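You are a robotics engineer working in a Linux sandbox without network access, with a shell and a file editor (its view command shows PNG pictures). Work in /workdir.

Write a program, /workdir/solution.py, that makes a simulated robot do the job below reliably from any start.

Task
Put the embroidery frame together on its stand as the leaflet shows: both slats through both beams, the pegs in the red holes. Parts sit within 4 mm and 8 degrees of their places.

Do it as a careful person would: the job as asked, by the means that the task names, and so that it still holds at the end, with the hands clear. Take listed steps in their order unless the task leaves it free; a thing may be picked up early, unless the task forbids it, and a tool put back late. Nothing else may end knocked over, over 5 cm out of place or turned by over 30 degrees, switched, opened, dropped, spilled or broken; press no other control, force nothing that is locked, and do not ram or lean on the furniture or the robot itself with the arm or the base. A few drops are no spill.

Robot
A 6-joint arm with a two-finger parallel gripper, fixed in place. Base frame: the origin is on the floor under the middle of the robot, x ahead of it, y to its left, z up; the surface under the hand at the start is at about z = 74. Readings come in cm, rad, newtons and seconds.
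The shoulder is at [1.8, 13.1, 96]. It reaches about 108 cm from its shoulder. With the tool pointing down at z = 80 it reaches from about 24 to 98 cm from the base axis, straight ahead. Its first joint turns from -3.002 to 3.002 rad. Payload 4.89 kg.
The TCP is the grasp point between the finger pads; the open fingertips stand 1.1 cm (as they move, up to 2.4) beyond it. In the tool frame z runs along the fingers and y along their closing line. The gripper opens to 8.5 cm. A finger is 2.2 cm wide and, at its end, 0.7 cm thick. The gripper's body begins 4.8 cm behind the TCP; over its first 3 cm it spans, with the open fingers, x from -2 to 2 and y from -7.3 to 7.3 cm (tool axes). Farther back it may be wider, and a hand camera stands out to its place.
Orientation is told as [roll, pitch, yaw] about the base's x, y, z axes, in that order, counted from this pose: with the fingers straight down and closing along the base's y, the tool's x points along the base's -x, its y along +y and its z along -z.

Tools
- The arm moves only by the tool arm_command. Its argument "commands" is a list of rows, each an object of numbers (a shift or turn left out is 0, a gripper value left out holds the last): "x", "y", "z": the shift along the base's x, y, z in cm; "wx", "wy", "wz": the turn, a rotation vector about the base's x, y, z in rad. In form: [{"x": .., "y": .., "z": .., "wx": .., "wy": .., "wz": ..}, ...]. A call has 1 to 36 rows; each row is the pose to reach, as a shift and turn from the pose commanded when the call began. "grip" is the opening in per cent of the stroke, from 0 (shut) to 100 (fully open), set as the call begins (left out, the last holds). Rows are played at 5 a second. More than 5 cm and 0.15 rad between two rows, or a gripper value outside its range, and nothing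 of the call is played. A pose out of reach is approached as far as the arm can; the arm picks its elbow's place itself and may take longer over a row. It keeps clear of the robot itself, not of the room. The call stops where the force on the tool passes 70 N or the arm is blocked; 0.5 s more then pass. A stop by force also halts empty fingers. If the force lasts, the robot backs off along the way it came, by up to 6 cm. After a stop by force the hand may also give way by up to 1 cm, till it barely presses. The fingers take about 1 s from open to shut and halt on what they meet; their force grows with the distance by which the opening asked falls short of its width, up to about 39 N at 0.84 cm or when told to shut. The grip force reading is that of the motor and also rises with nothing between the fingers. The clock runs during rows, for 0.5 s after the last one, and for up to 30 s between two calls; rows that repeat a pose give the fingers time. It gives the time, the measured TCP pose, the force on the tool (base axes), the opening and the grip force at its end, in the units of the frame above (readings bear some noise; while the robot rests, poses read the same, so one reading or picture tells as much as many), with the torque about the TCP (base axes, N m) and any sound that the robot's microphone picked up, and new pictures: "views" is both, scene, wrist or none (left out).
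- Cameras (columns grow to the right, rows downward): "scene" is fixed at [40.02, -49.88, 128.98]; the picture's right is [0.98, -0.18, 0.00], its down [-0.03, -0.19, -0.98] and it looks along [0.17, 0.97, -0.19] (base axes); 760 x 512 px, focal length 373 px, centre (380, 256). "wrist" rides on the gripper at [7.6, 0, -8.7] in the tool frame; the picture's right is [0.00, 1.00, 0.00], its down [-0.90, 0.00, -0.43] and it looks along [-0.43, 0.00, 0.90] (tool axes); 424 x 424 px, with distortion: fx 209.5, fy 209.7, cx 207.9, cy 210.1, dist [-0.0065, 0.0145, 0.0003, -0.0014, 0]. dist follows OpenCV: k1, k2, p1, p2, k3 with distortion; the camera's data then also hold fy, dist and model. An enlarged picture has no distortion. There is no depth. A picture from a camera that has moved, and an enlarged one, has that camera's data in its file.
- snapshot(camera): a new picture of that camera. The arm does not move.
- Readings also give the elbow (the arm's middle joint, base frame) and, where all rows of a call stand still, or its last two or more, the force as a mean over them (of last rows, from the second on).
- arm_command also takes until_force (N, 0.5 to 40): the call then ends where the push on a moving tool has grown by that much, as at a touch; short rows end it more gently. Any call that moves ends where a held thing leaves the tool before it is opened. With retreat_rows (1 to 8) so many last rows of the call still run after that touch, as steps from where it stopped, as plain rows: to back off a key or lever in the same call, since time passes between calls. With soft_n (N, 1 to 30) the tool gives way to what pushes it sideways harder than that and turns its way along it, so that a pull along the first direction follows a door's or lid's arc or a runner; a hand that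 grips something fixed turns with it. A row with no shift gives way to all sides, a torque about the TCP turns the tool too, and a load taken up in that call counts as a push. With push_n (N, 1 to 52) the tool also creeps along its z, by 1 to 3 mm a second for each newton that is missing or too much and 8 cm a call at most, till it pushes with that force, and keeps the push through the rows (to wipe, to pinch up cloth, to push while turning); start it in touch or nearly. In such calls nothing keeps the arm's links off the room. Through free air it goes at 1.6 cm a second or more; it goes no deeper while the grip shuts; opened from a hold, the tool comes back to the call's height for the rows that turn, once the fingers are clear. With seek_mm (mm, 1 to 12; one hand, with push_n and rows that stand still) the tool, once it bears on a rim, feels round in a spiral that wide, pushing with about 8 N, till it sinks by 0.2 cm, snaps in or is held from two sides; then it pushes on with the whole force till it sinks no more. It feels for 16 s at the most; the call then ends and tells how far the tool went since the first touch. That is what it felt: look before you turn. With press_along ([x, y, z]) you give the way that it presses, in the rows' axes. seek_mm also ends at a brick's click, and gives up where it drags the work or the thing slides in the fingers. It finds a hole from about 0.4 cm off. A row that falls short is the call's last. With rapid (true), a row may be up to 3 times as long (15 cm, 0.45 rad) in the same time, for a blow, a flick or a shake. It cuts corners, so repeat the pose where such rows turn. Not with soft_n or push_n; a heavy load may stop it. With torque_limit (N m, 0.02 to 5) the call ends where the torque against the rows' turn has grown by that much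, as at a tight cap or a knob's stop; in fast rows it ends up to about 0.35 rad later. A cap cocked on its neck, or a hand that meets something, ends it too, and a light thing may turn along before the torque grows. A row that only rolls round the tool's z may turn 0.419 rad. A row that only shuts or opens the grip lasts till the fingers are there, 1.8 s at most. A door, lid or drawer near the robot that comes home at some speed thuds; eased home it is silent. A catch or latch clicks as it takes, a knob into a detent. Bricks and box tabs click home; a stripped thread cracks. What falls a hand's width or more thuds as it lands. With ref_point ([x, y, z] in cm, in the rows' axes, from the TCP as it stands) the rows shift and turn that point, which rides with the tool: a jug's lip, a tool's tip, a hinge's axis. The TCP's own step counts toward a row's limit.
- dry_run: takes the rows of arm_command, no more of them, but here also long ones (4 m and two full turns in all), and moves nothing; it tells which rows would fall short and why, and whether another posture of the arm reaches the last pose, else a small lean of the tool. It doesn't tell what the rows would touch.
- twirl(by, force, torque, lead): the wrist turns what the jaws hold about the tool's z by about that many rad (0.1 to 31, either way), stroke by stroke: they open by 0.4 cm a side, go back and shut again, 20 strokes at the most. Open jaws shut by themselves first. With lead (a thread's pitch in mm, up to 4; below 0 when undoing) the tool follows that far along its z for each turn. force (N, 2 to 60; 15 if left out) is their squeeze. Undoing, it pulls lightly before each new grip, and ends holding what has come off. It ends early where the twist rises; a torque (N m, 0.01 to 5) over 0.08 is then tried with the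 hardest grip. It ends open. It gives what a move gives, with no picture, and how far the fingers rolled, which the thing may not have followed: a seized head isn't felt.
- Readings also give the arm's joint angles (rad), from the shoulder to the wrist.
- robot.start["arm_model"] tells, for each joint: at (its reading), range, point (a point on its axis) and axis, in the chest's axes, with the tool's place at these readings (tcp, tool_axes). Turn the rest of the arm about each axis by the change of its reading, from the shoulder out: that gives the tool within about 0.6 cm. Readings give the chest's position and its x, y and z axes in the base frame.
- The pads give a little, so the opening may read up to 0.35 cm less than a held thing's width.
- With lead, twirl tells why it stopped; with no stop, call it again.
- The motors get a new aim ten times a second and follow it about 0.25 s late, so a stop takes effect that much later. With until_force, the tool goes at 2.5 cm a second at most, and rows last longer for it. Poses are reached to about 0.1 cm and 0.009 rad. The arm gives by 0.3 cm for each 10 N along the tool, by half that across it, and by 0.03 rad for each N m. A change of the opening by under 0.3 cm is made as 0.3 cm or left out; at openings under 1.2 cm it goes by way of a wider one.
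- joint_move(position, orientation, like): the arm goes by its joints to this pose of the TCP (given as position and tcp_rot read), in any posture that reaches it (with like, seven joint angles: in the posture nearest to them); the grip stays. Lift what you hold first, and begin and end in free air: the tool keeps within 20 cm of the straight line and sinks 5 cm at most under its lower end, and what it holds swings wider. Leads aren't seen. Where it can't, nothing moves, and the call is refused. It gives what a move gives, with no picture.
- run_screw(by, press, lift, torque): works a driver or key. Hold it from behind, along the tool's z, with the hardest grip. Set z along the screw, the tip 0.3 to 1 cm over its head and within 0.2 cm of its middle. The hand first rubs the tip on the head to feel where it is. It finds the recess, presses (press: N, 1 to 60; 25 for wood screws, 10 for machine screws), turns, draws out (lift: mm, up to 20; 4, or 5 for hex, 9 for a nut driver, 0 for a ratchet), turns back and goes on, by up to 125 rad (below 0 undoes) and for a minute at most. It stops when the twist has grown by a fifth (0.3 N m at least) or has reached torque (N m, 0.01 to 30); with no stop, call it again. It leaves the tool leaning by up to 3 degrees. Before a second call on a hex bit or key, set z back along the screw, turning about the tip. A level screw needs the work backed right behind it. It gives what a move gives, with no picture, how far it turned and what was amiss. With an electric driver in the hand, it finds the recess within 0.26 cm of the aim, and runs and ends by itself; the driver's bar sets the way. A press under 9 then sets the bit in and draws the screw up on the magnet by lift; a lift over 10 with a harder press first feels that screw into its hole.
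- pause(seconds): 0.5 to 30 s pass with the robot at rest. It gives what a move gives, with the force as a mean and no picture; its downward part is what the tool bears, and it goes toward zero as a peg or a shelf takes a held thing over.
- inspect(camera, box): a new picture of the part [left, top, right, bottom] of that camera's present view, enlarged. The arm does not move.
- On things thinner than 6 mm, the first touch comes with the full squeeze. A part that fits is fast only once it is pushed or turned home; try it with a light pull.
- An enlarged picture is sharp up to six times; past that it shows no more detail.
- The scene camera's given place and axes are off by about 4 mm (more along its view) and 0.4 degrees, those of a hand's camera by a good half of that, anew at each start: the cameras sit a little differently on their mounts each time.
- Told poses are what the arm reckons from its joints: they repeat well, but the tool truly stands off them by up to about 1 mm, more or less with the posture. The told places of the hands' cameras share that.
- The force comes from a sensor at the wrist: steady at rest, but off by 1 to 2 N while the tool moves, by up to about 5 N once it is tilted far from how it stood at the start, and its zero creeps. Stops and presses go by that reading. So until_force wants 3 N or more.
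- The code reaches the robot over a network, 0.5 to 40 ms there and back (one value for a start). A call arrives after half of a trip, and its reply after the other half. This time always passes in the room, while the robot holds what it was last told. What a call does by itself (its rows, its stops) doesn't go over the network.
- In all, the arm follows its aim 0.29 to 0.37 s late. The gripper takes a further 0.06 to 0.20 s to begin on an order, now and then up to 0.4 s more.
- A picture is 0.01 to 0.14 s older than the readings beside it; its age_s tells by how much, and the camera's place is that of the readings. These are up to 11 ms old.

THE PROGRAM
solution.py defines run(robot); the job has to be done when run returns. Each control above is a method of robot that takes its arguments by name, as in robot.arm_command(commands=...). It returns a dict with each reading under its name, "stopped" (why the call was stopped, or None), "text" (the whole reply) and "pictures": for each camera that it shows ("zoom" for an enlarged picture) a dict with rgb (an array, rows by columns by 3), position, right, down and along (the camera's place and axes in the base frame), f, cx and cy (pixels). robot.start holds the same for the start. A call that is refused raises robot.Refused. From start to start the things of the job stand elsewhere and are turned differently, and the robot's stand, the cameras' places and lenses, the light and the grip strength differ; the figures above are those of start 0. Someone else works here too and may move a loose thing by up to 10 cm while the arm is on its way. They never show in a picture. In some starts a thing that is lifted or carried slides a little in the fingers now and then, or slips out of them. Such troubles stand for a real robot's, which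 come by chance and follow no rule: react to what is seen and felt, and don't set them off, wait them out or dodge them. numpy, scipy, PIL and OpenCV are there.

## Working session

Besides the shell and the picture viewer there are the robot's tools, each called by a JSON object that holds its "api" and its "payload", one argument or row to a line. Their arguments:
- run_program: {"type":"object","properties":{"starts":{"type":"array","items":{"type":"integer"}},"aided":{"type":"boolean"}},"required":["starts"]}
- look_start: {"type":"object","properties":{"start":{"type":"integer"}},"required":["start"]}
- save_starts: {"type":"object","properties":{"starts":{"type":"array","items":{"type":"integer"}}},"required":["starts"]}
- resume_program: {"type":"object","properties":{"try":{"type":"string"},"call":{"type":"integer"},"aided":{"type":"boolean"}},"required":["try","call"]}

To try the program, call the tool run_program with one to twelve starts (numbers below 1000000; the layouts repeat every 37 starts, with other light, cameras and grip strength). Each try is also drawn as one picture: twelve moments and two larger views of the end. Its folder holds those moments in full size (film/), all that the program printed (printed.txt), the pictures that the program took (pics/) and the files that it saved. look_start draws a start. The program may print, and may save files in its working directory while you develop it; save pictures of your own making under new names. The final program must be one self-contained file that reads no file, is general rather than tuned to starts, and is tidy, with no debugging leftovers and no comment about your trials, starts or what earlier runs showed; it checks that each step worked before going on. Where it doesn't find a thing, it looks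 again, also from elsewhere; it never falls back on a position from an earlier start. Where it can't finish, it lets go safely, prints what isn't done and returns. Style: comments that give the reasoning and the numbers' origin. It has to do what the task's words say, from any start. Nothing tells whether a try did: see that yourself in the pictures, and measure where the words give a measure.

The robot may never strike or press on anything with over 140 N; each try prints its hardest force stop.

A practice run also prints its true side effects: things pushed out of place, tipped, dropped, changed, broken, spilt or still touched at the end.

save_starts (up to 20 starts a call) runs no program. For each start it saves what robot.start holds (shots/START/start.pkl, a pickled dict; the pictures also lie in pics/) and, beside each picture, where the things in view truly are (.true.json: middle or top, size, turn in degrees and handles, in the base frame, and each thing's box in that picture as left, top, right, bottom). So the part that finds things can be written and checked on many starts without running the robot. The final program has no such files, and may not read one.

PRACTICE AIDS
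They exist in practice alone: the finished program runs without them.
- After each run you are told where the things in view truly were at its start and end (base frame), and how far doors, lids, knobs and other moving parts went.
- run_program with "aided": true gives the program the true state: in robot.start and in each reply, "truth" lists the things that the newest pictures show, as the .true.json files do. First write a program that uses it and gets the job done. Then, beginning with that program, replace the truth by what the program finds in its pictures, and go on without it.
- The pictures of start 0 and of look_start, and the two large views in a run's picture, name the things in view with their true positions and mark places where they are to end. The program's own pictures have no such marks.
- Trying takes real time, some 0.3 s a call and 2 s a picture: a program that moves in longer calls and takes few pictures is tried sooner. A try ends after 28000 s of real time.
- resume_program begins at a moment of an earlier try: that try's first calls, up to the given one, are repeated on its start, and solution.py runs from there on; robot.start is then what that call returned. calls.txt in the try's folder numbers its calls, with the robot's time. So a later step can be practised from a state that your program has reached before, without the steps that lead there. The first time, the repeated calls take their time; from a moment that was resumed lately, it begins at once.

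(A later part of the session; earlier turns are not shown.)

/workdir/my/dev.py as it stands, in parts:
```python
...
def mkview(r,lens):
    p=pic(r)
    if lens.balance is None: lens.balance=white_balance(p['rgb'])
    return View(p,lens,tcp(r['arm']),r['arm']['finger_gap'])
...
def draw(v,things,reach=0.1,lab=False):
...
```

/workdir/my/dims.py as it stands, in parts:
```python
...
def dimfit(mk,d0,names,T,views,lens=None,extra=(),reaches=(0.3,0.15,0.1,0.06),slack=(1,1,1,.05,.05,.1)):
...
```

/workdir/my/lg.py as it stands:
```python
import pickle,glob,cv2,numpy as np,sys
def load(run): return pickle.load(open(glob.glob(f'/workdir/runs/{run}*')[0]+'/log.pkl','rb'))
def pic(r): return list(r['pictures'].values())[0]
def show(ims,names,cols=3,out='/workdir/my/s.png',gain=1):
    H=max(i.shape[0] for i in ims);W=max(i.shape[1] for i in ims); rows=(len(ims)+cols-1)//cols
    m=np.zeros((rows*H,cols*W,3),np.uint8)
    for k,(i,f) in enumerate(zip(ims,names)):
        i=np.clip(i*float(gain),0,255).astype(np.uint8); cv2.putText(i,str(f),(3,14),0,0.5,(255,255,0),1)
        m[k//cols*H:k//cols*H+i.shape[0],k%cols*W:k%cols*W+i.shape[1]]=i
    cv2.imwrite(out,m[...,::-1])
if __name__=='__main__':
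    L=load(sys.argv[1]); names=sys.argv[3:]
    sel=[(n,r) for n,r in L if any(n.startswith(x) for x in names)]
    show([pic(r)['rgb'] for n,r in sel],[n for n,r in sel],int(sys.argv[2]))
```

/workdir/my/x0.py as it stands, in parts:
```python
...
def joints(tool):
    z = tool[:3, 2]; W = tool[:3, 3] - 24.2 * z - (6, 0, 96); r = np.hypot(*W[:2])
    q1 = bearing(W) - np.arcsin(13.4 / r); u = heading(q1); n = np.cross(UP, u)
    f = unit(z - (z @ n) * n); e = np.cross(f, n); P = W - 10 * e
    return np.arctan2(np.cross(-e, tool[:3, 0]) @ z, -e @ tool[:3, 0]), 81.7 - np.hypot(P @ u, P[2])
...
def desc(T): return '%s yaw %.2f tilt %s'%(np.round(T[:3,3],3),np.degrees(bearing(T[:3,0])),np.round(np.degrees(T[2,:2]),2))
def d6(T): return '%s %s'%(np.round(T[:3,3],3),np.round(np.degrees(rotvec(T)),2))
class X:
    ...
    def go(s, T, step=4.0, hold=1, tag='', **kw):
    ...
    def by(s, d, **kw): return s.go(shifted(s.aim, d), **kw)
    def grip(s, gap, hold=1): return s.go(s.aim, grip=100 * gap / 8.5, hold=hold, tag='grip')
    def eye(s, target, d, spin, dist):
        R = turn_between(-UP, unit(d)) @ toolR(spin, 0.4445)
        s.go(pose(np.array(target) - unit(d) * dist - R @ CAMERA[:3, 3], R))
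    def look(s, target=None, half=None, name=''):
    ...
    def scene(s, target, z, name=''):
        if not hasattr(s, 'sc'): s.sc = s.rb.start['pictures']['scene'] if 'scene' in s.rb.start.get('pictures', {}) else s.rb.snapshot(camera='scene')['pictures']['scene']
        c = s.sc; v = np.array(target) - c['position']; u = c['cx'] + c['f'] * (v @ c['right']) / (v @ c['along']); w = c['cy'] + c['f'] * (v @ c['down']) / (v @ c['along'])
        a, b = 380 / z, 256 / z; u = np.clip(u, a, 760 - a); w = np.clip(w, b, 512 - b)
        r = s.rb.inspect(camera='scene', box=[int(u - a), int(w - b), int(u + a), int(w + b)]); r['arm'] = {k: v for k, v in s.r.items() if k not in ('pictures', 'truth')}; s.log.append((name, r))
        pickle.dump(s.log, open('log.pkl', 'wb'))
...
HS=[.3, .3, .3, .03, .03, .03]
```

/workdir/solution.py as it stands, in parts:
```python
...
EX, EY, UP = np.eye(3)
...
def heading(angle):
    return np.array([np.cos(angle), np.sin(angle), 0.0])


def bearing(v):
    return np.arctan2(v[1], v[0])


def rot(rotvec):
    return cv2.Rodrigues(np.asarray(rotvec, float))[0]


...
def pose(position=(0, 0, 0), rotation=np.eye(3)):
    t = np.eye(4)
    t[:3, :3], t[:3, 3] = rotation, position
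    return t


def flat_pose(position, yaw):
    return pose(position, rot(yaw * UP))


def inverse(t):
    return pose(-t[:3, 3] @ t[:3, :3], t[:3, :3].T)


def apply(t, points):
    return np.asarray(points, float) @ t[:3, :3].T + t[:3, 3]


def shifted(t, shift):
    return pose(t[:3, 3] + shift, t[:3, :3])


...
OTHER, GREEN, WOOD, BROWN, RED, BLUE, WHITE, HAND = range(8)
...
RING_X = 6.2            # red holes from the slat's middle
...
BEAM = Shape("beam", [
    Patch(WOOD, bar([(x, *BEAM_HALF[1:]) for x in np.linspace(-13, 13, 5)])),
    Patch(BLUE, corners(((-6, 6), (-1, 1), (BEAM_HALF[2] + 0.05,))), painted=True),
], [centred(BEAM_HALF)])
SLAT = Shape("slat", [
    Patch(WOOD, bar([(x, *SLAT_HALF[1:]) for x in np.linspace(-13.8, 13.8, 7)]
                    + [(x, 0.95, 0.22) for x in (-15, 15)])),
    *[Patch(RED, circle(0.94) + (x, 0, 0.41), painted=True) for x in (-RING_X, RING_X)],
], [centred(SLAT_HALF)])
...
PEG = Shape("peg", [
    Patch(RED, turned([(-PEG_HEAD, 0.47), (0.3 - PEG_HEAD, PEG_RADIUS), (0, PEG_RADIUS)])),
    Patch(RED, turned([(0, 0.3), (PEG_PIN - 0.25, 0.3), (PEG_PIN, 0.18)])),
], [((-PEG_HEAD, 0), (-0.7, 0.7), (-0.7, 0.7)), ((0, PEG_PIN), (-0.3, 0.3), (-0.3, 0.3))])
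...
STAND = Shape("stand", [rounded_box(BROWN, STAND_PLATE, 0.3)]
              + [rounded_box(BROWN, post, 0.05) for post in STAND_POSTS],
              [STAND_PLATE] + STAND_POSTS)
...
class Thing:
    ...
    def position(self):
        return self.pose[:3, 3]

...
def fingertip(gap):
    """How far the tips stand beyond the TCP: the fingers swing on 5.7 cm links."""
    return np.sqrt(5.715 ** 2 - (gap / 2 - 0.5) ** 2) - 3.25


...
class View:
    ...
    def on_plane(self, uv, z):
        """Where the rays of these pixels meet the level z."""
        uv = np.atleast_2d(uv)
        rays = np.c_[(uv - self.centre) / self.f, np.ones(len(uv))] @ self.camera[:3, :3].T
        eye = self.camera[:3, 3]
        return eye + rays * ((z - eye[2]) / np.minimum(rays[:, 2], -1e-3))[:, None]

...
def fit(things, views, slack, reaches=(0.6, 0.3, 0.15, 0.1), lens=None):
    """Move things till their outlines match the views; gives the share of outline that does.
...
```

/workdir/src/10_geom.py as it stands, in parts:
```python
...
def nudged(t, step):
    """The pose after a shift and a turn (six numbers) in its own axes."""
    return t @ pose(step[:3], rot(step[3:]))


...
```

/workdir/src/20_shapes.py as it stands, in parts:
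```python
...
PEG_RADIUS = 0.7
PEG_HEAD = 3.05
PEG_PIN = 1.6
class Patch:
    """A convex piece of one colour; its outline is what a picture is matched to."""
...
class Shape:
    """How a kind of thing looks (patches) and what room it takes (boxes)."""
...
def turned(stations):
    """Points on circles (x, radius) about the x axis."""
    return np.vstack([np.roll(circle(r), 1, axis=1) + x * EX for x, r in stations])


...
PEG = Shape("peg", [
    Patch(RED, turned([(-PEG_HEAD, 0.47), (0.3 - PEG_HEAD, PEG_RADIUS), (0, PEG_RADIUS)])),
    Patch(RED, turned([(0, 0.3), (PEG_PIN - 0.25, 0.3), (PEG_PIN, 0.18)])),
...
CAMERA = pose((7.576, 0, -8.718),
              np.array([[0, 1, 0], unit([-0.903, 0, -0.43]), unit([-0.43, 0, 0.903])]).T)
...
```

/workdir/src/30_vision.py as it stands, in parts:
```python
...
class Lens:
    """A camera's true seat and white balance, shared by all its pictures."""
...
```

View /workdir/my/s.png

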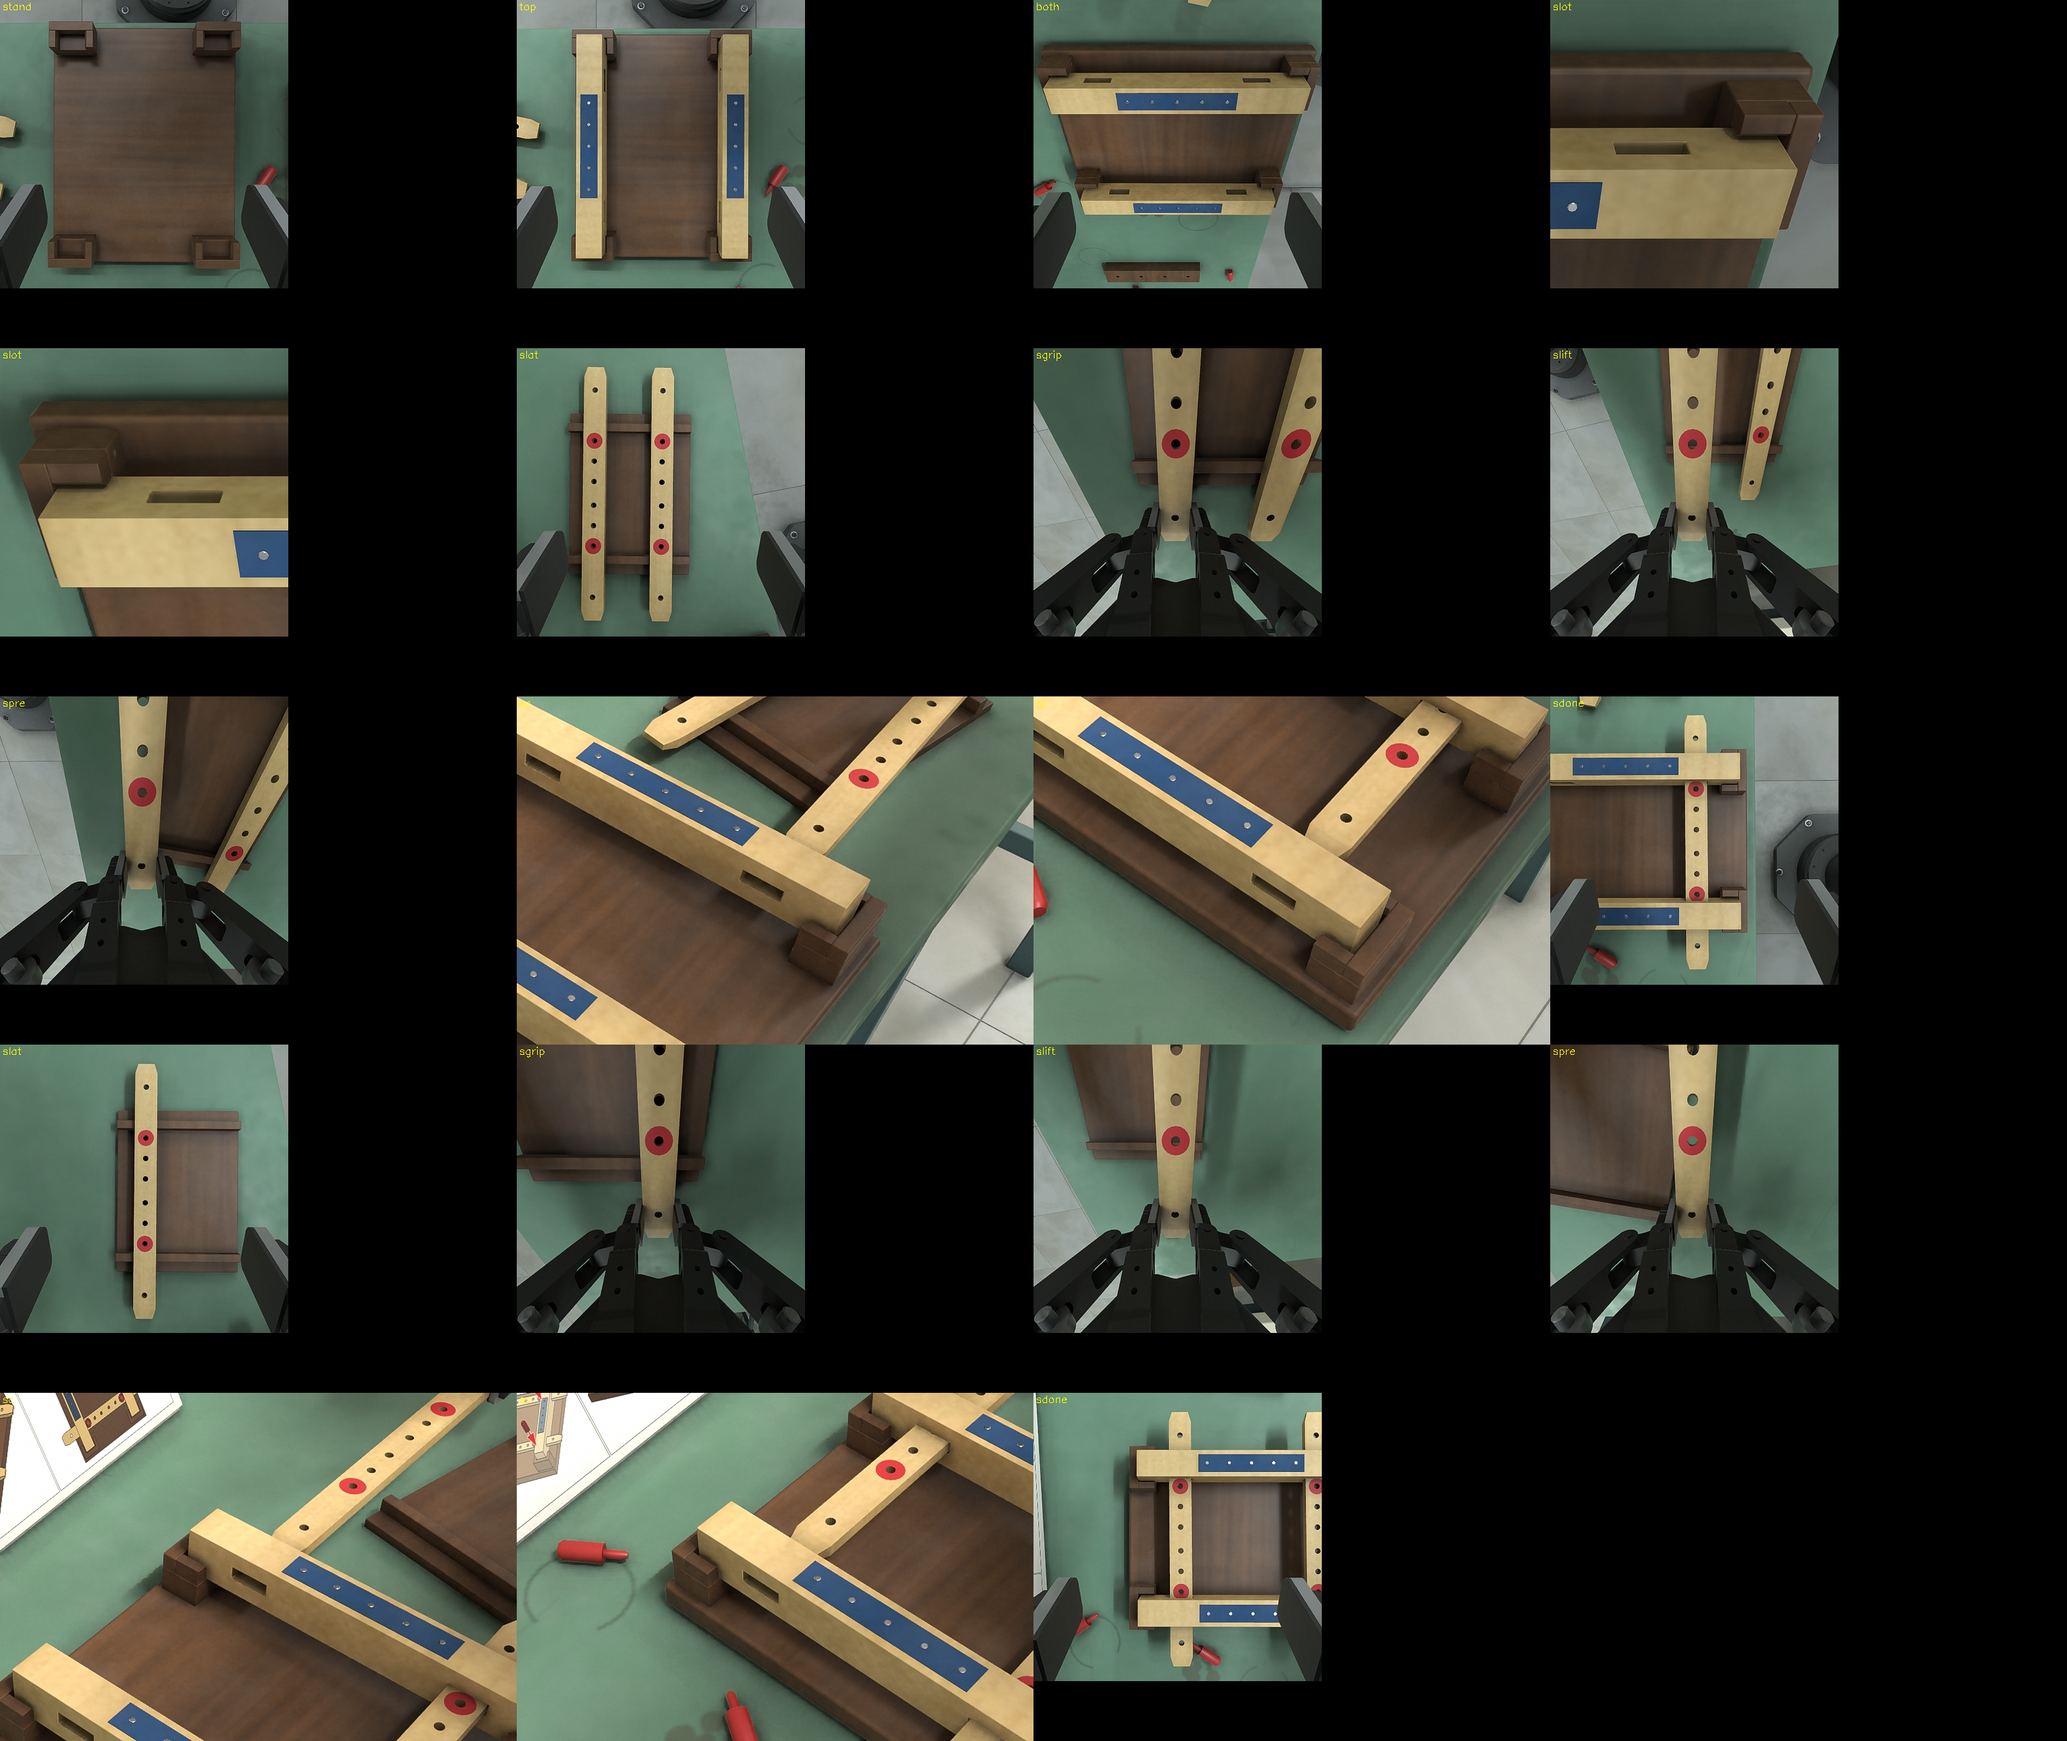

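```bash
cd /workdir && python3 - <<'E'
s=open('my/lg.py').read()
s=s.replace("    cv2.imwrite(out,m[...,::-1])","    if m.shape[1]>1700: m=cv2.resize(m,None,fx=1700/m.shape[1],fy=1700/m.shape[1],interpolation=cv2.INTER_AREA)\n    cv2.imwrite(out,m[...,::-1])")
s=s.replace("    H=max(i.shape[0] for i in ims)","    ims=[i[44:468,168:592] if i.shape[:2]==(512,760) and crop else i for i in ims]\n    H=max(i.shape[0] for i in ims)").replace("gain=1)","gain=1,crop=True)")
open('my/lg.py','w').write(s)
E
tail -3 runs/008_start6/calls.txt
cat > my/e5.py <<'E'
def findpeg(v, near):
    n, lab, stt, cen = cv2.connectedComponentsWithStats((v.labels == RED).astype(np.uint8))
    k = min([k for k in range(1, n) if stt[k, 4] > 30], key=lambda k: np.linalg.norm(v.on_plane(cen[k], 74.7)[0] - near))
    P = v.on_plane(np.argwhere(lab == k)[:, ::-1], 74.7); c = P.mean(0); d = np.linalg.svd(P - c, full_matrices=False)[2][0]
    t = (P - c) @ d
    if t.max() < -t.min(): d = -d
    p = Thing(PEG, flat_pose(c + 1.2 * d, bearing(d))); print('peg', fit([p], [v], [1, 1, .1, .01, .01, .3]), desc(p.pose)); return p
def run(robot):
    a = X(robot, [-0.02, 0.27, -0.2, 0.0002, -0.0013, 0.0016]); D = np.radians
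    st = Thing(STAND, flat_pose([51.113, 35.026, 74], D(44.67))); ex, ey = st.pose[:3, 0], st.pose[:3, 1]
    sl = [Thing(SLAT, st.pose @ flat_pose([x, 0.1, 5.5], np.pi / 2)) for x in (-8.1, 8.1)]
    bm = [Thing(BEAM, st.pose @ flat_pose([0.15, y, 5.55], 0)) for y in (-8.4, 8.5)]
    vs = []
    for d, sp in ((-UP, bearing(ex)), (-UP + 0.6 * ex, bearing(ex)), (-UP - 0.5 * ey, bearing(-ey))):
        a.eye(st.position + 5 * UP, d, sp, 36); vs.append(a.look(st.position + 4 * UP, 18, 'top'))
    for t in sl + bm: print(fit([t], vs, HS), d6(inverse(st.pose) @ t.pose))
    for c, (k, sy) in zip([(43.6, 49.3), (14.3, 56.0), (23.9, 76.4)], [(0, 1), (0, -1), (1, 1)]):
        c = np.r_[c, 74.7]
        a.by([0, 0, 100 - a.aim[2, 3]], grip=100); a.eye(c, -UP, bearing(c), 27); p = findpeg(a.look(c, 5, 'peg'), c)
        lean = D(50); pin = heading(bearing(p.axis)); z = np.sin(lean) * pin - np.cos(lean) * UP; x = np.cos(lean) * pin + np.sin(lean) * UP
        R = np.c_[x, np.cross(z, x), z]
        corner = np.r_[p.position[:2], 74.12] - 1.9 * pin
        G = pose(corner - fingertip(1.4) * z + 1.1 * x, R)
        print('reach', joints(G))
        if joints(G)[1] < 1 or c[0] > 40: continue
        a.go(shifted(G, 14 * UP), grip=35); a.go(shifted(G, 2 * UP)); v = a.look(p.position, 4, 'pre'); print(fit([p], [v], [.3, .3, .1, .01, .01, .1]), desc(p.pose))
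        a.go(G, until_force=4, step=0.4); v = a.look(p.position, 4, 'down'); print(fit([p], [v], [.3, .3, .1, .01, .01, .1]), d6(inverse(a.pose) @ p.pose))
        a.grip(0); v = a.look(p.position, 4, 'gripped'); print(fit([p], [v], [.2, .2, .1, .01, .05, .1]), d6(inverse(a.pose) @ p.pose)); H = inverse(a.pose) @ p.pose
        a.by([0, 0, 16]); p.pose = a.pose @ H; v = a.look(p.position, 4, 'lifted'); print(fit([p], [v], [.2, .2, .1, .01, .05, .1]), d6(inverse(a.pose) @ p.pose)); H = inverse(a.pose) @ p.pose
        hole = apply(sl[k].pose, [sy * RING_X, 0, 0.4]); f = rot(D(0) * UP) @ (sy * ey)
        # peg x is down, its z (formerly up) is -f
        goal = pose(hole, np.c_[-UP, np.cross(-f, -UP), -f]); T = goal @ inverse(H); print('reach', joints(T))
        a.go(shifted(T, 10 * UP)); a.go(shifted(T, 2.2 * UP)); p.pose = a.pose @ H; v = a.look(p.position - 0.7 * UP, 3, 'hover'); print(fit([p], [v], [.2, .2, .1, .01, .05, .1]), d6(inverse(a.pose) @ p.pose))
        a.scene(hole, 6, 'sc')
        a.by([0, 0, -1.0], until_force=3.5, step=0.15); print('  ', d6(inverse(goal) @ a.pose @ H)); a.look(hole + 0.5 * UP, 2, 'touch')
        a.by([0, 0, -1.6], until_force=4, step=0.15); print('  ', d6(inverse(goal) @ a.pose @ H)); a.look(hole + 0.5 * UP, 2, 'in')
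        a.grip(2.4); a.look(hole + 1.5 * UP, 3, 'open'); a.by(-4 * a.aim[:3, 2]); a.by([0, 0, 8]); a.scene(hole, 6, 'sc')
E
cat src/[0-3]*.py my/x0.py my/e5.py > solution.py
```

```text
93 159.0 s arm_command
94 162.7 s arm_command
95 162.7 s inspect
```

{"api": "resume_program", "payload": {
  "try": "008_start6",
  "call": 95
}}

```text
start 6: the program ran to its end; ended at 206 s after 36 calls; force stops 0; side effects: none; picture: runs/009_start6/film.png
truly, at the start (base frame, cm): frame stand middle [51.2, 35.0, 76.6], turned -45.0 degrees; frame beam middle [40.0, 52.8, 75.6], turned -45.0 degrees; frame beam middle [40.0, 66.2, 75.6], turned -44.0 degrees; frame slat middle [69.6, 9.7, 76.3], turned -56.0 degrees; frame slat middle [76.3, 14.1, 76.3], turned -56.0 degrees; frame peg middle [57.9, 58.2, 74.7], turned 170.0 degrees; frame peg middle [23.9, 76.4, 74.7], turned 51.0 degrees; frame peg middle [14.3, 56.0, 74.7], turned 53.0 degrees; frame peg middle [43.6, 49.3, 74.7], turned -78.0 degrees; slat rest middle [72.9, 11.9, 74.9], turned -56.0 degrees
truly, at the end (base frame, cm): frame stand middle [51.2, 35.0, 76.6], turned -45.0 degrees; frame beam middle [57.2, 29.1, 79.6], turned -45.0 degrees; frame beam middle [45.1, 41.0, 79.6], turned -45.0 degrees; frame slat middle [45.4, 29.4, 79.5], turned -44.0 degrees; frame slat middle [56.8, 40.8, 79.5], turned -45.0 degrees; frame peg middle [57.9, 58.2, 74.7], turned 170.0 degrees; frame peg middle [23.9, 76.4, 74.7], turned 51.0 degrees; frame peg middle [44.2, 22.6, 76.8], turned -106.0 degrees; frame peg middle [43.6, 49.3, 74.7], turned -78.0 degrees; slat rest middle [72.9, 11.9, 74.9], turned -56.0 degrees
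.04] 8.53 0.2
go  [15.08 58.96 90.55] err [ 0.02 -0.03 -0.02] [-0.0005  0.0001 -0.0048]  F [-0.3, -0.3, -1.4] T [-0.04, 0.02, 0.01] 8.53 0.1
peg 1.0 [13.684 56.419 74.422] yaw 142.51 tilt [0.19 0.01]
reach (np.float64(1.3568464637250437), np.float64(43.44806290220719))
go  [16.17 54.57 90.52] err [ 0.04  0.02 -0.02] [-0.0012  0.0026  0.0014]  F [0.1, 1.4, 1.9] T [-0.22, -0.16, 0.08] 3.04 0.1
go  [16.17 54.56 78.54] err [ 0.04  0.01 -0.  ] [-0.0012  0.0026  0.0014]  F [0.1, 1.2, 3.0] T [-0.28, -0.26, 0.08] 3.01 0.1
0.9230769230769231 [13.662 56.482 74.411] yaw 142.59 tilt [ 0.22 -0.01]
go  [16.18 54.54 76.52] err [ 0.05 -0.01 -0.02] [-0.0012  0.0026  0.0024]  F [0.0, 1.4, 2.7] T [-0.26, -0.25, 0.08] 3.01 0.0
0.8632478632478633 [0.332 0.009 3.976] [163.33   0.21  75.15]
go grip [16.18 54.54 76.52] err [ 0.05 -0.01 -0.02] [-0.0012  0.0026  0.0024]  F [-0.1, 1.7, 2.6] T [-0.28, -0.25, 0.09] 1.4 40.0
0.90625 [0.214 0.021 4.231] [-164.94    0.59  -72.02]
go  [16.11 54.55 92.55] err [-0.02  0.    0.01] [-0.0012  0.0026  0.0024]  F [-0.3, 1.7, 1.8] T [-0.23, -0.19, 0.08] 1.4 39.3
0.9375 [0.19  0.011 4.27 ] [ 1.6502e+02 -3.0000e-02  7.1550e+01]
reach (np.float64(1.3777105409191828), np.float64(44.04242425616337))
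go  [47.79 27.11 93.06] err [-0.01 -0.02 -0.01] [-0.0006 -0.0014  0.0035]  F [-1.9, -0.1, -0.7] T [-0.05, -0.23, 0.16] 1.4 39.5
go  [47.86 27.12 85.24] err [ 0.06 -0.01 -0.03] [-0.0016 -0.0004  0.0021]  F [-1.8, -0.4, -0.8] T [-0.02, -0.23, 0.18] 1.4 40.3
0.6296296296296297 [0.191 0.01  4.258] [1.649e+02 5.000e-02 7.177e+01]
go  [47.87 27.11 84.38] err [ 0.07 -0.02  0.11] [-0.002  -0.0028  0.0035]  F [-1.5, -1.1, 1.8] T [-0.05, -0.23, 0.16] 1.4 40.0
   [-1.316 -0.049 -0.08 ] [-0.2   0.19 -0.04]
go  [47.88 27.13 84.38] err [ 0.08 -0.    1.71] [-0.0006 -0.0014  0.0035] stopped in row 3: the force on the tool  F [-0.2, -1.1, 0.0] T [-0.01, -0.22, 0.16] 1.4 39.7
   [-1.31  -0.07  -0.066] [-0.2   0.08 -0.04]
go grip [47.87 27.13 84.39] err [-0.01  0.    0.01] [0. 0. 0.]  F [-0.7, -0.8, -1.5] T [-0.03, -0.16, 0.12] 2.45 0.1
go  [45.86 29.05 87.28] err [-0.09 -0.03 -0.02] [-0.0014 -0.0014 -0.002 ]  F [-1.9, -0.3, -0.6] T [-0.02, -0.23, 0.16] 2.45 0.0
go  [45.93 29.07 95.29] err [-0.02 -0.01 -0.01] [ 0.     0.    -0.001]  F [-1.5, -1.1, -0.9] T [0.04, -0.22, 0.19] 2.45 0.2
go  [45.87 29.07 99.98] err [-0.08 -0.01 -0.02] [-0.0014 -0.0014 -0.001 ]  F [-1.3, -0.2, -0.8] T [-0.04, -0.17, 0.12] 8.53 0.1
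UNREACHABLE [24.823 79.35  90.571] yaw -107.37 tilt [24.64  0.  ]
```

```bash
cd /workdir && head -16 runs/009_start6/printed.txt | cut -c1-200; python3 my/lg.py 009 4 peg pre down grip lift hover sc touch in open
```

```text
go  [ 53.33  37.18 103.89] err [ 0.02 -0.02  0.02] [-0.0012  0.0038 -0.0005]  F [-0.6, -0.4, -1.1] T [0.02, 0.01, 0.0] 8.53 0.0
go  [ 43.92  27.92 101.92] err [0.02 0.03 0.  ] [ 0.0015  0.0013 -0.0014]  F [-0.5, 1.0, 0.7] T [-0.15, -0.05, 0.0] 8.53 0.1
go  [ 45.27  40.94 102.61] err [ 0.03 -0.03 -0.02] [-0.0006  0.0036 -0.0019]  F [-0.7, -0.8, -0.5] T [0.11, -0.1, 0.03] 8.53 0.0
0.637239165329053 [-7.98   0.139  5.445] [3.500e-01 9.000e-02 9.067e+01]
0.6506717850287908 [8.04  0.114 5.437] [ 1.000e-02 -4.300e-01  9.058e+01]
0.8027079303675049 [ 0.056 -8.408  5.536] [ 0.29  0.25 -0.17]
0.7693661971830986 [-0.083  8.526  5.604] [-0.01  0.13 -0.03]
go  [45.27 40.95 99.99] err [ 0.03 -0.02 -0.01] [-0.0006  0.0036 -0.0019]  F [0.1, -0.1, 0.4] T [0.0, 0.02, 0.02] 8.53 0.1
go  [45.69 51.65 90.58] err [0.04 0.03 0.01] [ 0.0035  0.0017 -0.0034]  F [-0.4, -1.1, -0.4] T [0.12, -0.03, -0.03] 8.53 0.1
peg 0.9908256880733946 [44.255 49.52  74.439] yaw 11.46 tilt [0.23 0.01]
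reach (np.float64(-2.6205146886564465), np.float64(41.32911763359246))
go  [ 45.68  51.59 100.04] err [ 0.03 -0.03  0.04] [ 0.0043  0.001  -0.0034]  F [-0.7, -1.1, -1.3] T [0.09, -0.02, -0.04] 8.53 0.2
go  [15.08 58.96 90.55] err [ 0.02 -0.03 -0.02] [-0.0005  0.0001 -0.0048]  F [-0.3, -0.3, -1.4] T [-0.04, 0.02, 0.01] 8.53 0.1
peg 1.0 [13.684 56.419 74.422] yaw 142.51 tilt [0.19 0.01]
reach (np.float64(1.3568464637250437), np.float64(43.44806290220719))
go  [16.17 54.57 90.52] err [ 0.04  0.02 -0.02] [-0.0012  0.0026  0.0014]  F [0.1, 1.4, 1.9] T [-0.22, -0.16, 0.08] 3.04 0.1
```

View /workdir/my/s.png

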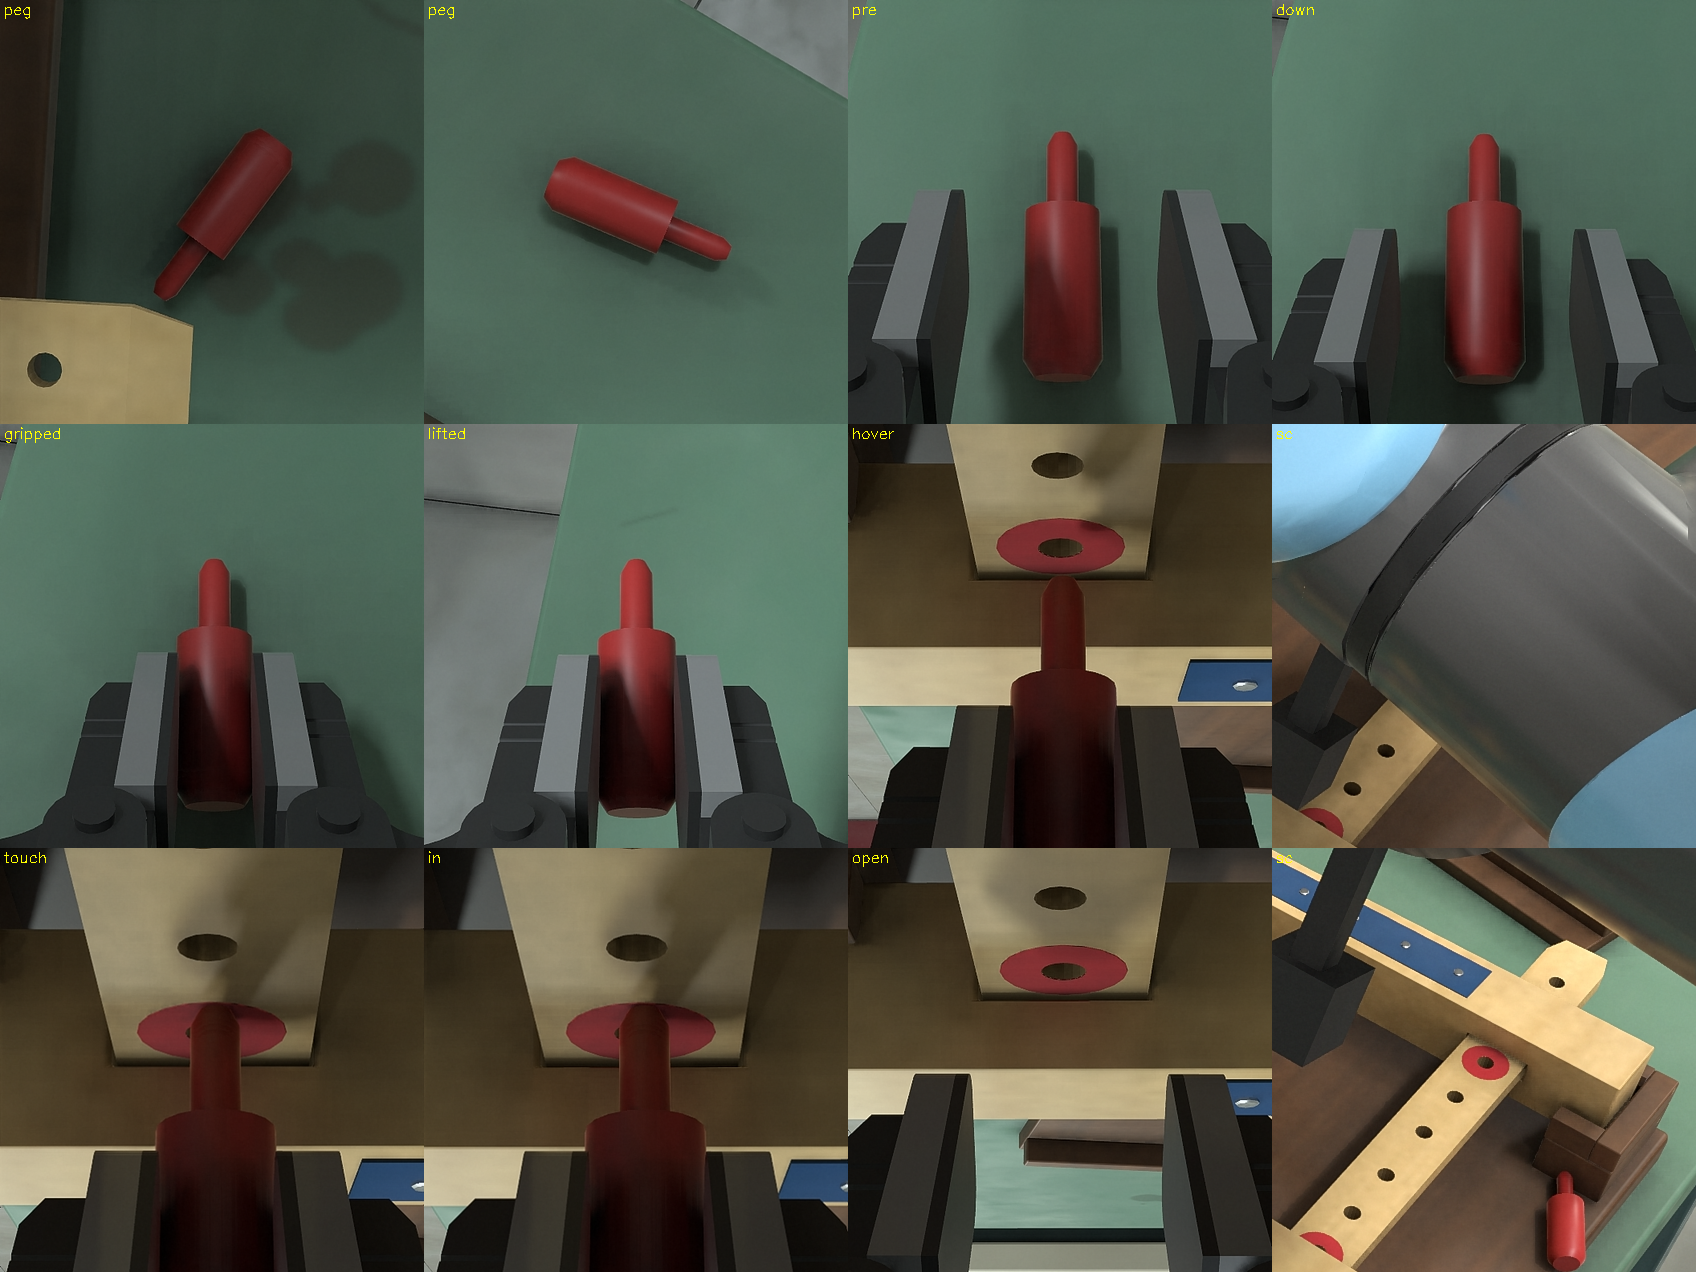

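```bash
cd /workdir && cat > my/t2.py <<'E'
from dims import *
LL=load('009'); lens=Lens(nudged(CAMERA,[-0.02,0.27,-0.2,0.0002,-0.0013,0.0016]))
V=[(n,mkview(r,lens)) for n,r in LL if n!='sc']; print([n for n,v in V])
vs=[v for n,v in V[4:7]]
p=Thing(PEG,flat_pose([13.68,56.45,74.65],np.radians(142.5)))
for v in vs:
    print(fit([p],[v],[1,1,.001,.001,.001,.1]),desc(p.pose), v.f)
def mk(d):
    return Shape('p',[Patch(RED,turned([(-d[0],d[1]),(d[2]-d[0],d[3]),(0,d[3])])),Patch(RED,turned([(0,d[4]),(d[5]-d[6],d[4]),(d[5],d[7])]))],[((0,1),)*3])
th=dimfit(mk,[3.05,.47,.3,.7,.3,1.6,.25,.18],'head r0 ch R r pin pch rt'.split(),p.pose,vs[1:],slack=(1,1,.0001,.0001,.0001,.1))
ims=[cv2.resize(draw(v,[p]),None,fx=2,fy=2) for v in vs[1:]]
show(ims,'ab',2)
E
python3 my/t2.py
```

```text
['top', 'top', 'top', 'peg', 'peg', 'pre', 'down', 'gripped', 'lifted', 'hover', 'touch', 'in', 'open']
0.9345794392523364 [13.696 56.414 74.65 ] yaw 142.55 tilt [ 0. -0.] 1138.3
0.9 [13.738 56.425 74.65 ] yaw 142.63 tilt [-0. -0.] 862.5
0.825 [13.752 56.397 74.65 ] yaw 142.16 tilt [-0. -0.] 771.6
0.3 {'head': 2.903, 'r0': 0.599, 'ch': 0.233, 'R': 0.709, 'r': 0.32, 'pin': 1.599, 'pch': 0.273, 'rt': 0.184} bias -1.26 [13.727 56.425 74.65 ] yaw 142.51 tilt [-0. -0.] 0.95 
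0.15 {'head': 2.896, 'r0': 0.569, 'ch': 0.261, 'R': 0.702, 'r': 0.31, 'pin': 1.592, 'pch': 0.267, 'rt': 0.185} bias -0.6 [13.734 56.421 74.65 ] yaw 142.51 tilt [-0. -0.] 0.47 
0.1 {'head': 2.882, 'r0': 0.586, 'ch': 0.276, 'R': 0.699, 'r': 0.307, 'pin': 1.592, 'pch': 0.265, 'rt': 0.182} bias -0.42 [13.735 56.422 74.65 ] yaw 142.53 tilt [-0. -0.] 0.39 
0.06 {'head': 2.889, 'r0': 0.582, 'ch': 0.303, 'R': 0.702, 'r': 0.308, 'pin': 1.593, 'pch': 0.263, 'rt': 0.18} bias -0.45 [13.734 56.424 74.65 ] yaw 142.55 tilt [-0. -0.] 0.32 
sd [0.025 0.025 0.046 0.014 0.015 0.016 0.031 0.019]
```

View /workdir/my/s.png

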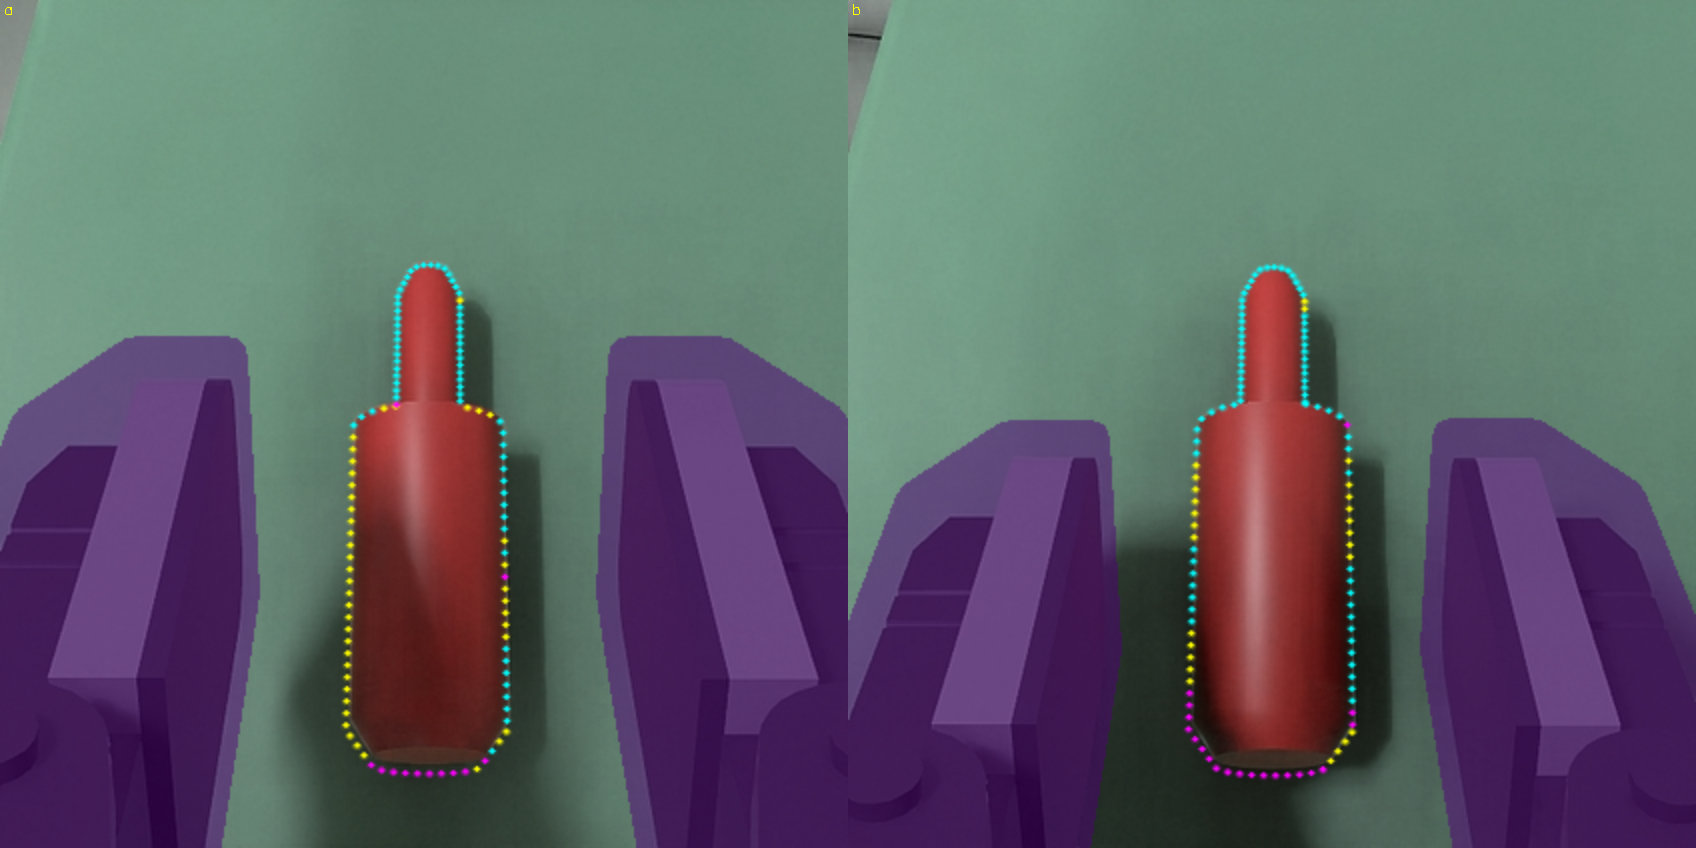

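```bash
cd /workdir && sed -i 's/PEG_HEAD = 3.05/PEG_HEAD = 3.0/; s/(-PEG_HEAD, 0.47)/(-PEG_HEAD, 0.5)/' src/20_shapes.py && python3 - <<'E'
s=open('my/e5.py').read()
s=s.replace("[1, 1, .1, .01, .01, .3]","[1, 1, .001, .001, .001, .3]").replace("[.3, .3, .1, .01, .01, .1]","[.3, .3, .001, .001, .001, .1]").replace("[.2, .2, .1, .01, .05, .1]","[.2, .2, .001, .001, .001, .1]").replace("74.7)","74.66)")
s=s.replace("zip([(43.6, 49.3), (14.3, 56.0), (23.9, 76.4)], [(0, 1), (0, -1), (1, 1)])","zip([(14.3, 56.0), (23.9, 76.4)], [(0, -1), (0, 1)])")
s=s.replace("a.eye(c, -UP, bearing(c), 27)","a.eye(c, -UP + 0.6 * heading(bearing(c)), bearing(c), 27)").replace("or c[0] > 40","")
s=s.replace("f = rot(D(0) * UP) @ (sy * ey)","f = rot(D(0 if sy < 0 else 25) * UP) @ (sy * ey)")
s=s.replace("        a.grip(2.4);","        if a.r['stopped']: a.by([0, 0, -1.6], until_force=12, step=0.15); print('  ', d6(inverse(goal) @ a.pose @ H)); a.look(hole + 0.5 * UP, 2, 'in')\n        a.grip(2.4);")
open('my/e5.py','w').write(s)
E
cat src/[0-3]*.py my/x0.py my/e5.py > solution.py
```

```text
(no output)
```

{"api": "resume_program", "payload": {
  "try": "008_start6",
  "call": 95
}}

```text
start 6: the program ran to its end; ended at 242 s after 63 calls; force stops 0; side effects: none; picture: runs/010_start6/film.png
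truly, at the start (base frame, cm): frame stand middle [51.2, 35.0, 76.6], turned -45.0 degrees; frame beam middle [40.0, 52.8, 75.6], turned -45.0 degrees; frame beam middle [40.0, 66.2, 75.6], turned -44.0 degrees; frame slat middle [69.6, 9.7, 76.3], turned -56.0 degrees; frame slat middle [76.3, 14.1, 76.3], turned -56.0 degrees; frame peg middle [57.9, 58.2, 74.7], turned 170.0 degrees; frame peg middle [23.9, 76.4, 74.7], turned 51.0 degrees; frame peg middle [14.3, 56.0, 74.7], turned 53.0 degrees; frame peg middle [43.6, 49.3, 74.7], turned -78.0 degrees; slat rest middle [72.9, 11.9, 74.9], turned -56.0 degrees
truly, at the end (base frame, cm): frame stand middle [51.2, 35.0, 76.6], turned -45.0 degrees; frame beam middle [57.2, 29.1, 79.6], turned -45.0 degrees; frame beam middle [45.1, 41.0, 79.6], turned -45.0 degrees; frame slat middle [45.4, 29.5, 79.5], turned -44.0 degrees; frame slat middle [56.8, 40.8, 79.5], turned -45.0 degrees; frame peg middle [57.9, 58.2, 74.7], turned 170.0 degrees; frame peg middle [41.0, 33.8, 80.6], turned -111.0 degrees; frame peg middle [49.9, 25.2, 80.6], turned 44.0 degrees; frame peg middle [43.6, 49.3, 74.7], turned -78.0 degrees; slat rest middle [72.9, 11.9, 74.9], turned -56.0 degrees; peg block middle [28.0, 66.2, 75.0], turned -45.0 degrees; frame leaflet middle [80.5, 57.4, 87.3], turned -42.0 degrees
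21.263042735310947))
go  [25.73 74.79 90.52] err [ 0.07 -0.03 -0.02] [0.0073 0.0048 0.    ]  F [0.2, 1.5, 2.2] T [-0.28, -0.2, 0.09] 2.94 0.1
go  [25.73 74.81 78.49] err [ 0.07 -0.01 -0.05] [0.0068 0.0052 0.0028]  F [-0.2, 0.8, 2.5] T [-0.21, -0.25, 0.01] 2.94 0.1
0.8739495798319328 [23.325 76.823 74.66 ] yaw 140.58 tilt [-0.01  0.  ]
go  [25.71 74.8  76.47] err [ 0.05 -0.02 -0.07] [0.0068 0.0052 0.0028]  F [0.6, 1.3, 3.4] T [-0.33, -0.25, 0.11] 2.94 0.0
0.7966101694915254 [0.585 0.026 3.554] [162.7    0.82  76.71]
go grip [25.7  74.8  76.47] err [ 0.04 -0.02 -0.07] [0.0068 0.0052 0.0028]  F [0.4, 1.2, 3.3] T [-0.31, -0.25, 0.1] 1.4 39.8
0.8225806451612904 [0.588 0.031 3.558] [-162.77   -0.26  -76.75]
go  [25.69 74.8  92.53] err [ 0.03 -0.02 -0.01] [0.005  0.0041 0.0016]  F [0.1, 1.1, 2.3] T [-0.23, -0.21, 0.03] 1.4 39.3
0.8360655737704918 [0.586 0.024 3.555] [162.79   0.44  76.78]
reach (np.float64(-2.6400431930371937), np.float64(32.13093906693072))
go  [29.94 64.43 92.65] err [ 0.04 -0.   -0.03] [-0.0048  0.0016  0.0029]  F [0.1, 1.1, 2.5] T [-0.25, -0.22, 0.06] 1.4 39.4
go  [34.21 54.03 92.8 ] err [ 0.07 -0.01 -0.02] [-0.0066 -0.0017  0.008 ]  F [-0.3, 1.2, 1.9] T [-0.21, -0.21, 0.04] 1.4 39.8
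go  [42.64 33.18 93.08] err [ 0.03 -0.09 -0.01] [-0.0013 -0.0063  0.0009]  F [-0.3, 0.6, 1.6] T [-0.1, -0.17, 0.0] 1.4 39.7
go  [42.69 33.21 85.25] err [ 0.08 -0.06 -0.04] [-0.0013 -0.0063  0.0009]  F [-0.1, 0.8, 1.2] T [-0.12, -0.11, 0.03] 1.4 39.4
0.5925925925925926 [0.59  0.018 3.56 ] [-162.59    0.36  -76.69]
go  [42.64 33.2  84.25] err [ 0.03 -0.07 -0.04] [-0.0013 -0.0063  0.0009]  F [0.3, 0.9, 1.7] T [-0.14, -0.11, 0.06] 1.4 40.3
   [-1.145 -0.051  0.072] [-0.05 -0.36  0.06]
go  [42.64 33.18 83.05] err [ 0.03 -0.09  0.36] [-0.001  -0.0054  0.0009] stopped in row 12: the force on the tool F [-0.4, 1.3, 2.4] T [-0.12, -0.17, 0.03] 1.4 39.8
   [ 0.053 -0.069  0.076] [-0.05 -0.31  0.05]
go  [42.68 33.18 83.03] err [0.04 0.   1.58] [0.0017 0.0047 0.    ] stopped in row 5: the force on the tool  F [0.1, 1.0, 2.4] T [-0.12, -0.16, 0.04] 1.4 39.7
   [ 0.064 -0.056  0.098] [-0.05 -0.02  0.05]
go grip [42.67 33.18 83.03] err [-0.01  0.    0.  ] [ 0.0007  0.0019 -0.    ]  F [-0.2, 1.0, 1.7] T [-0.14, -0.17, 0.05] 2.45 0.1
go  [45.02 32.32 86.12] err [-0.04  0.03  0.  ] [ 0.0011 -0.0015 -0.0013]  F [0.3, 0.8, 0.3] T [-0.08, 0.0, 0.03] 2.45 0.2
go  [45.04 32.34 94.1 ] err [-0.02  0.05 -0.02] [ 0.0012 -0.0036 -0.0019]  F [-0.7, 0.7, 0.8] T [-0.09, -0.15, -0.01] 2.45 0.0
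```

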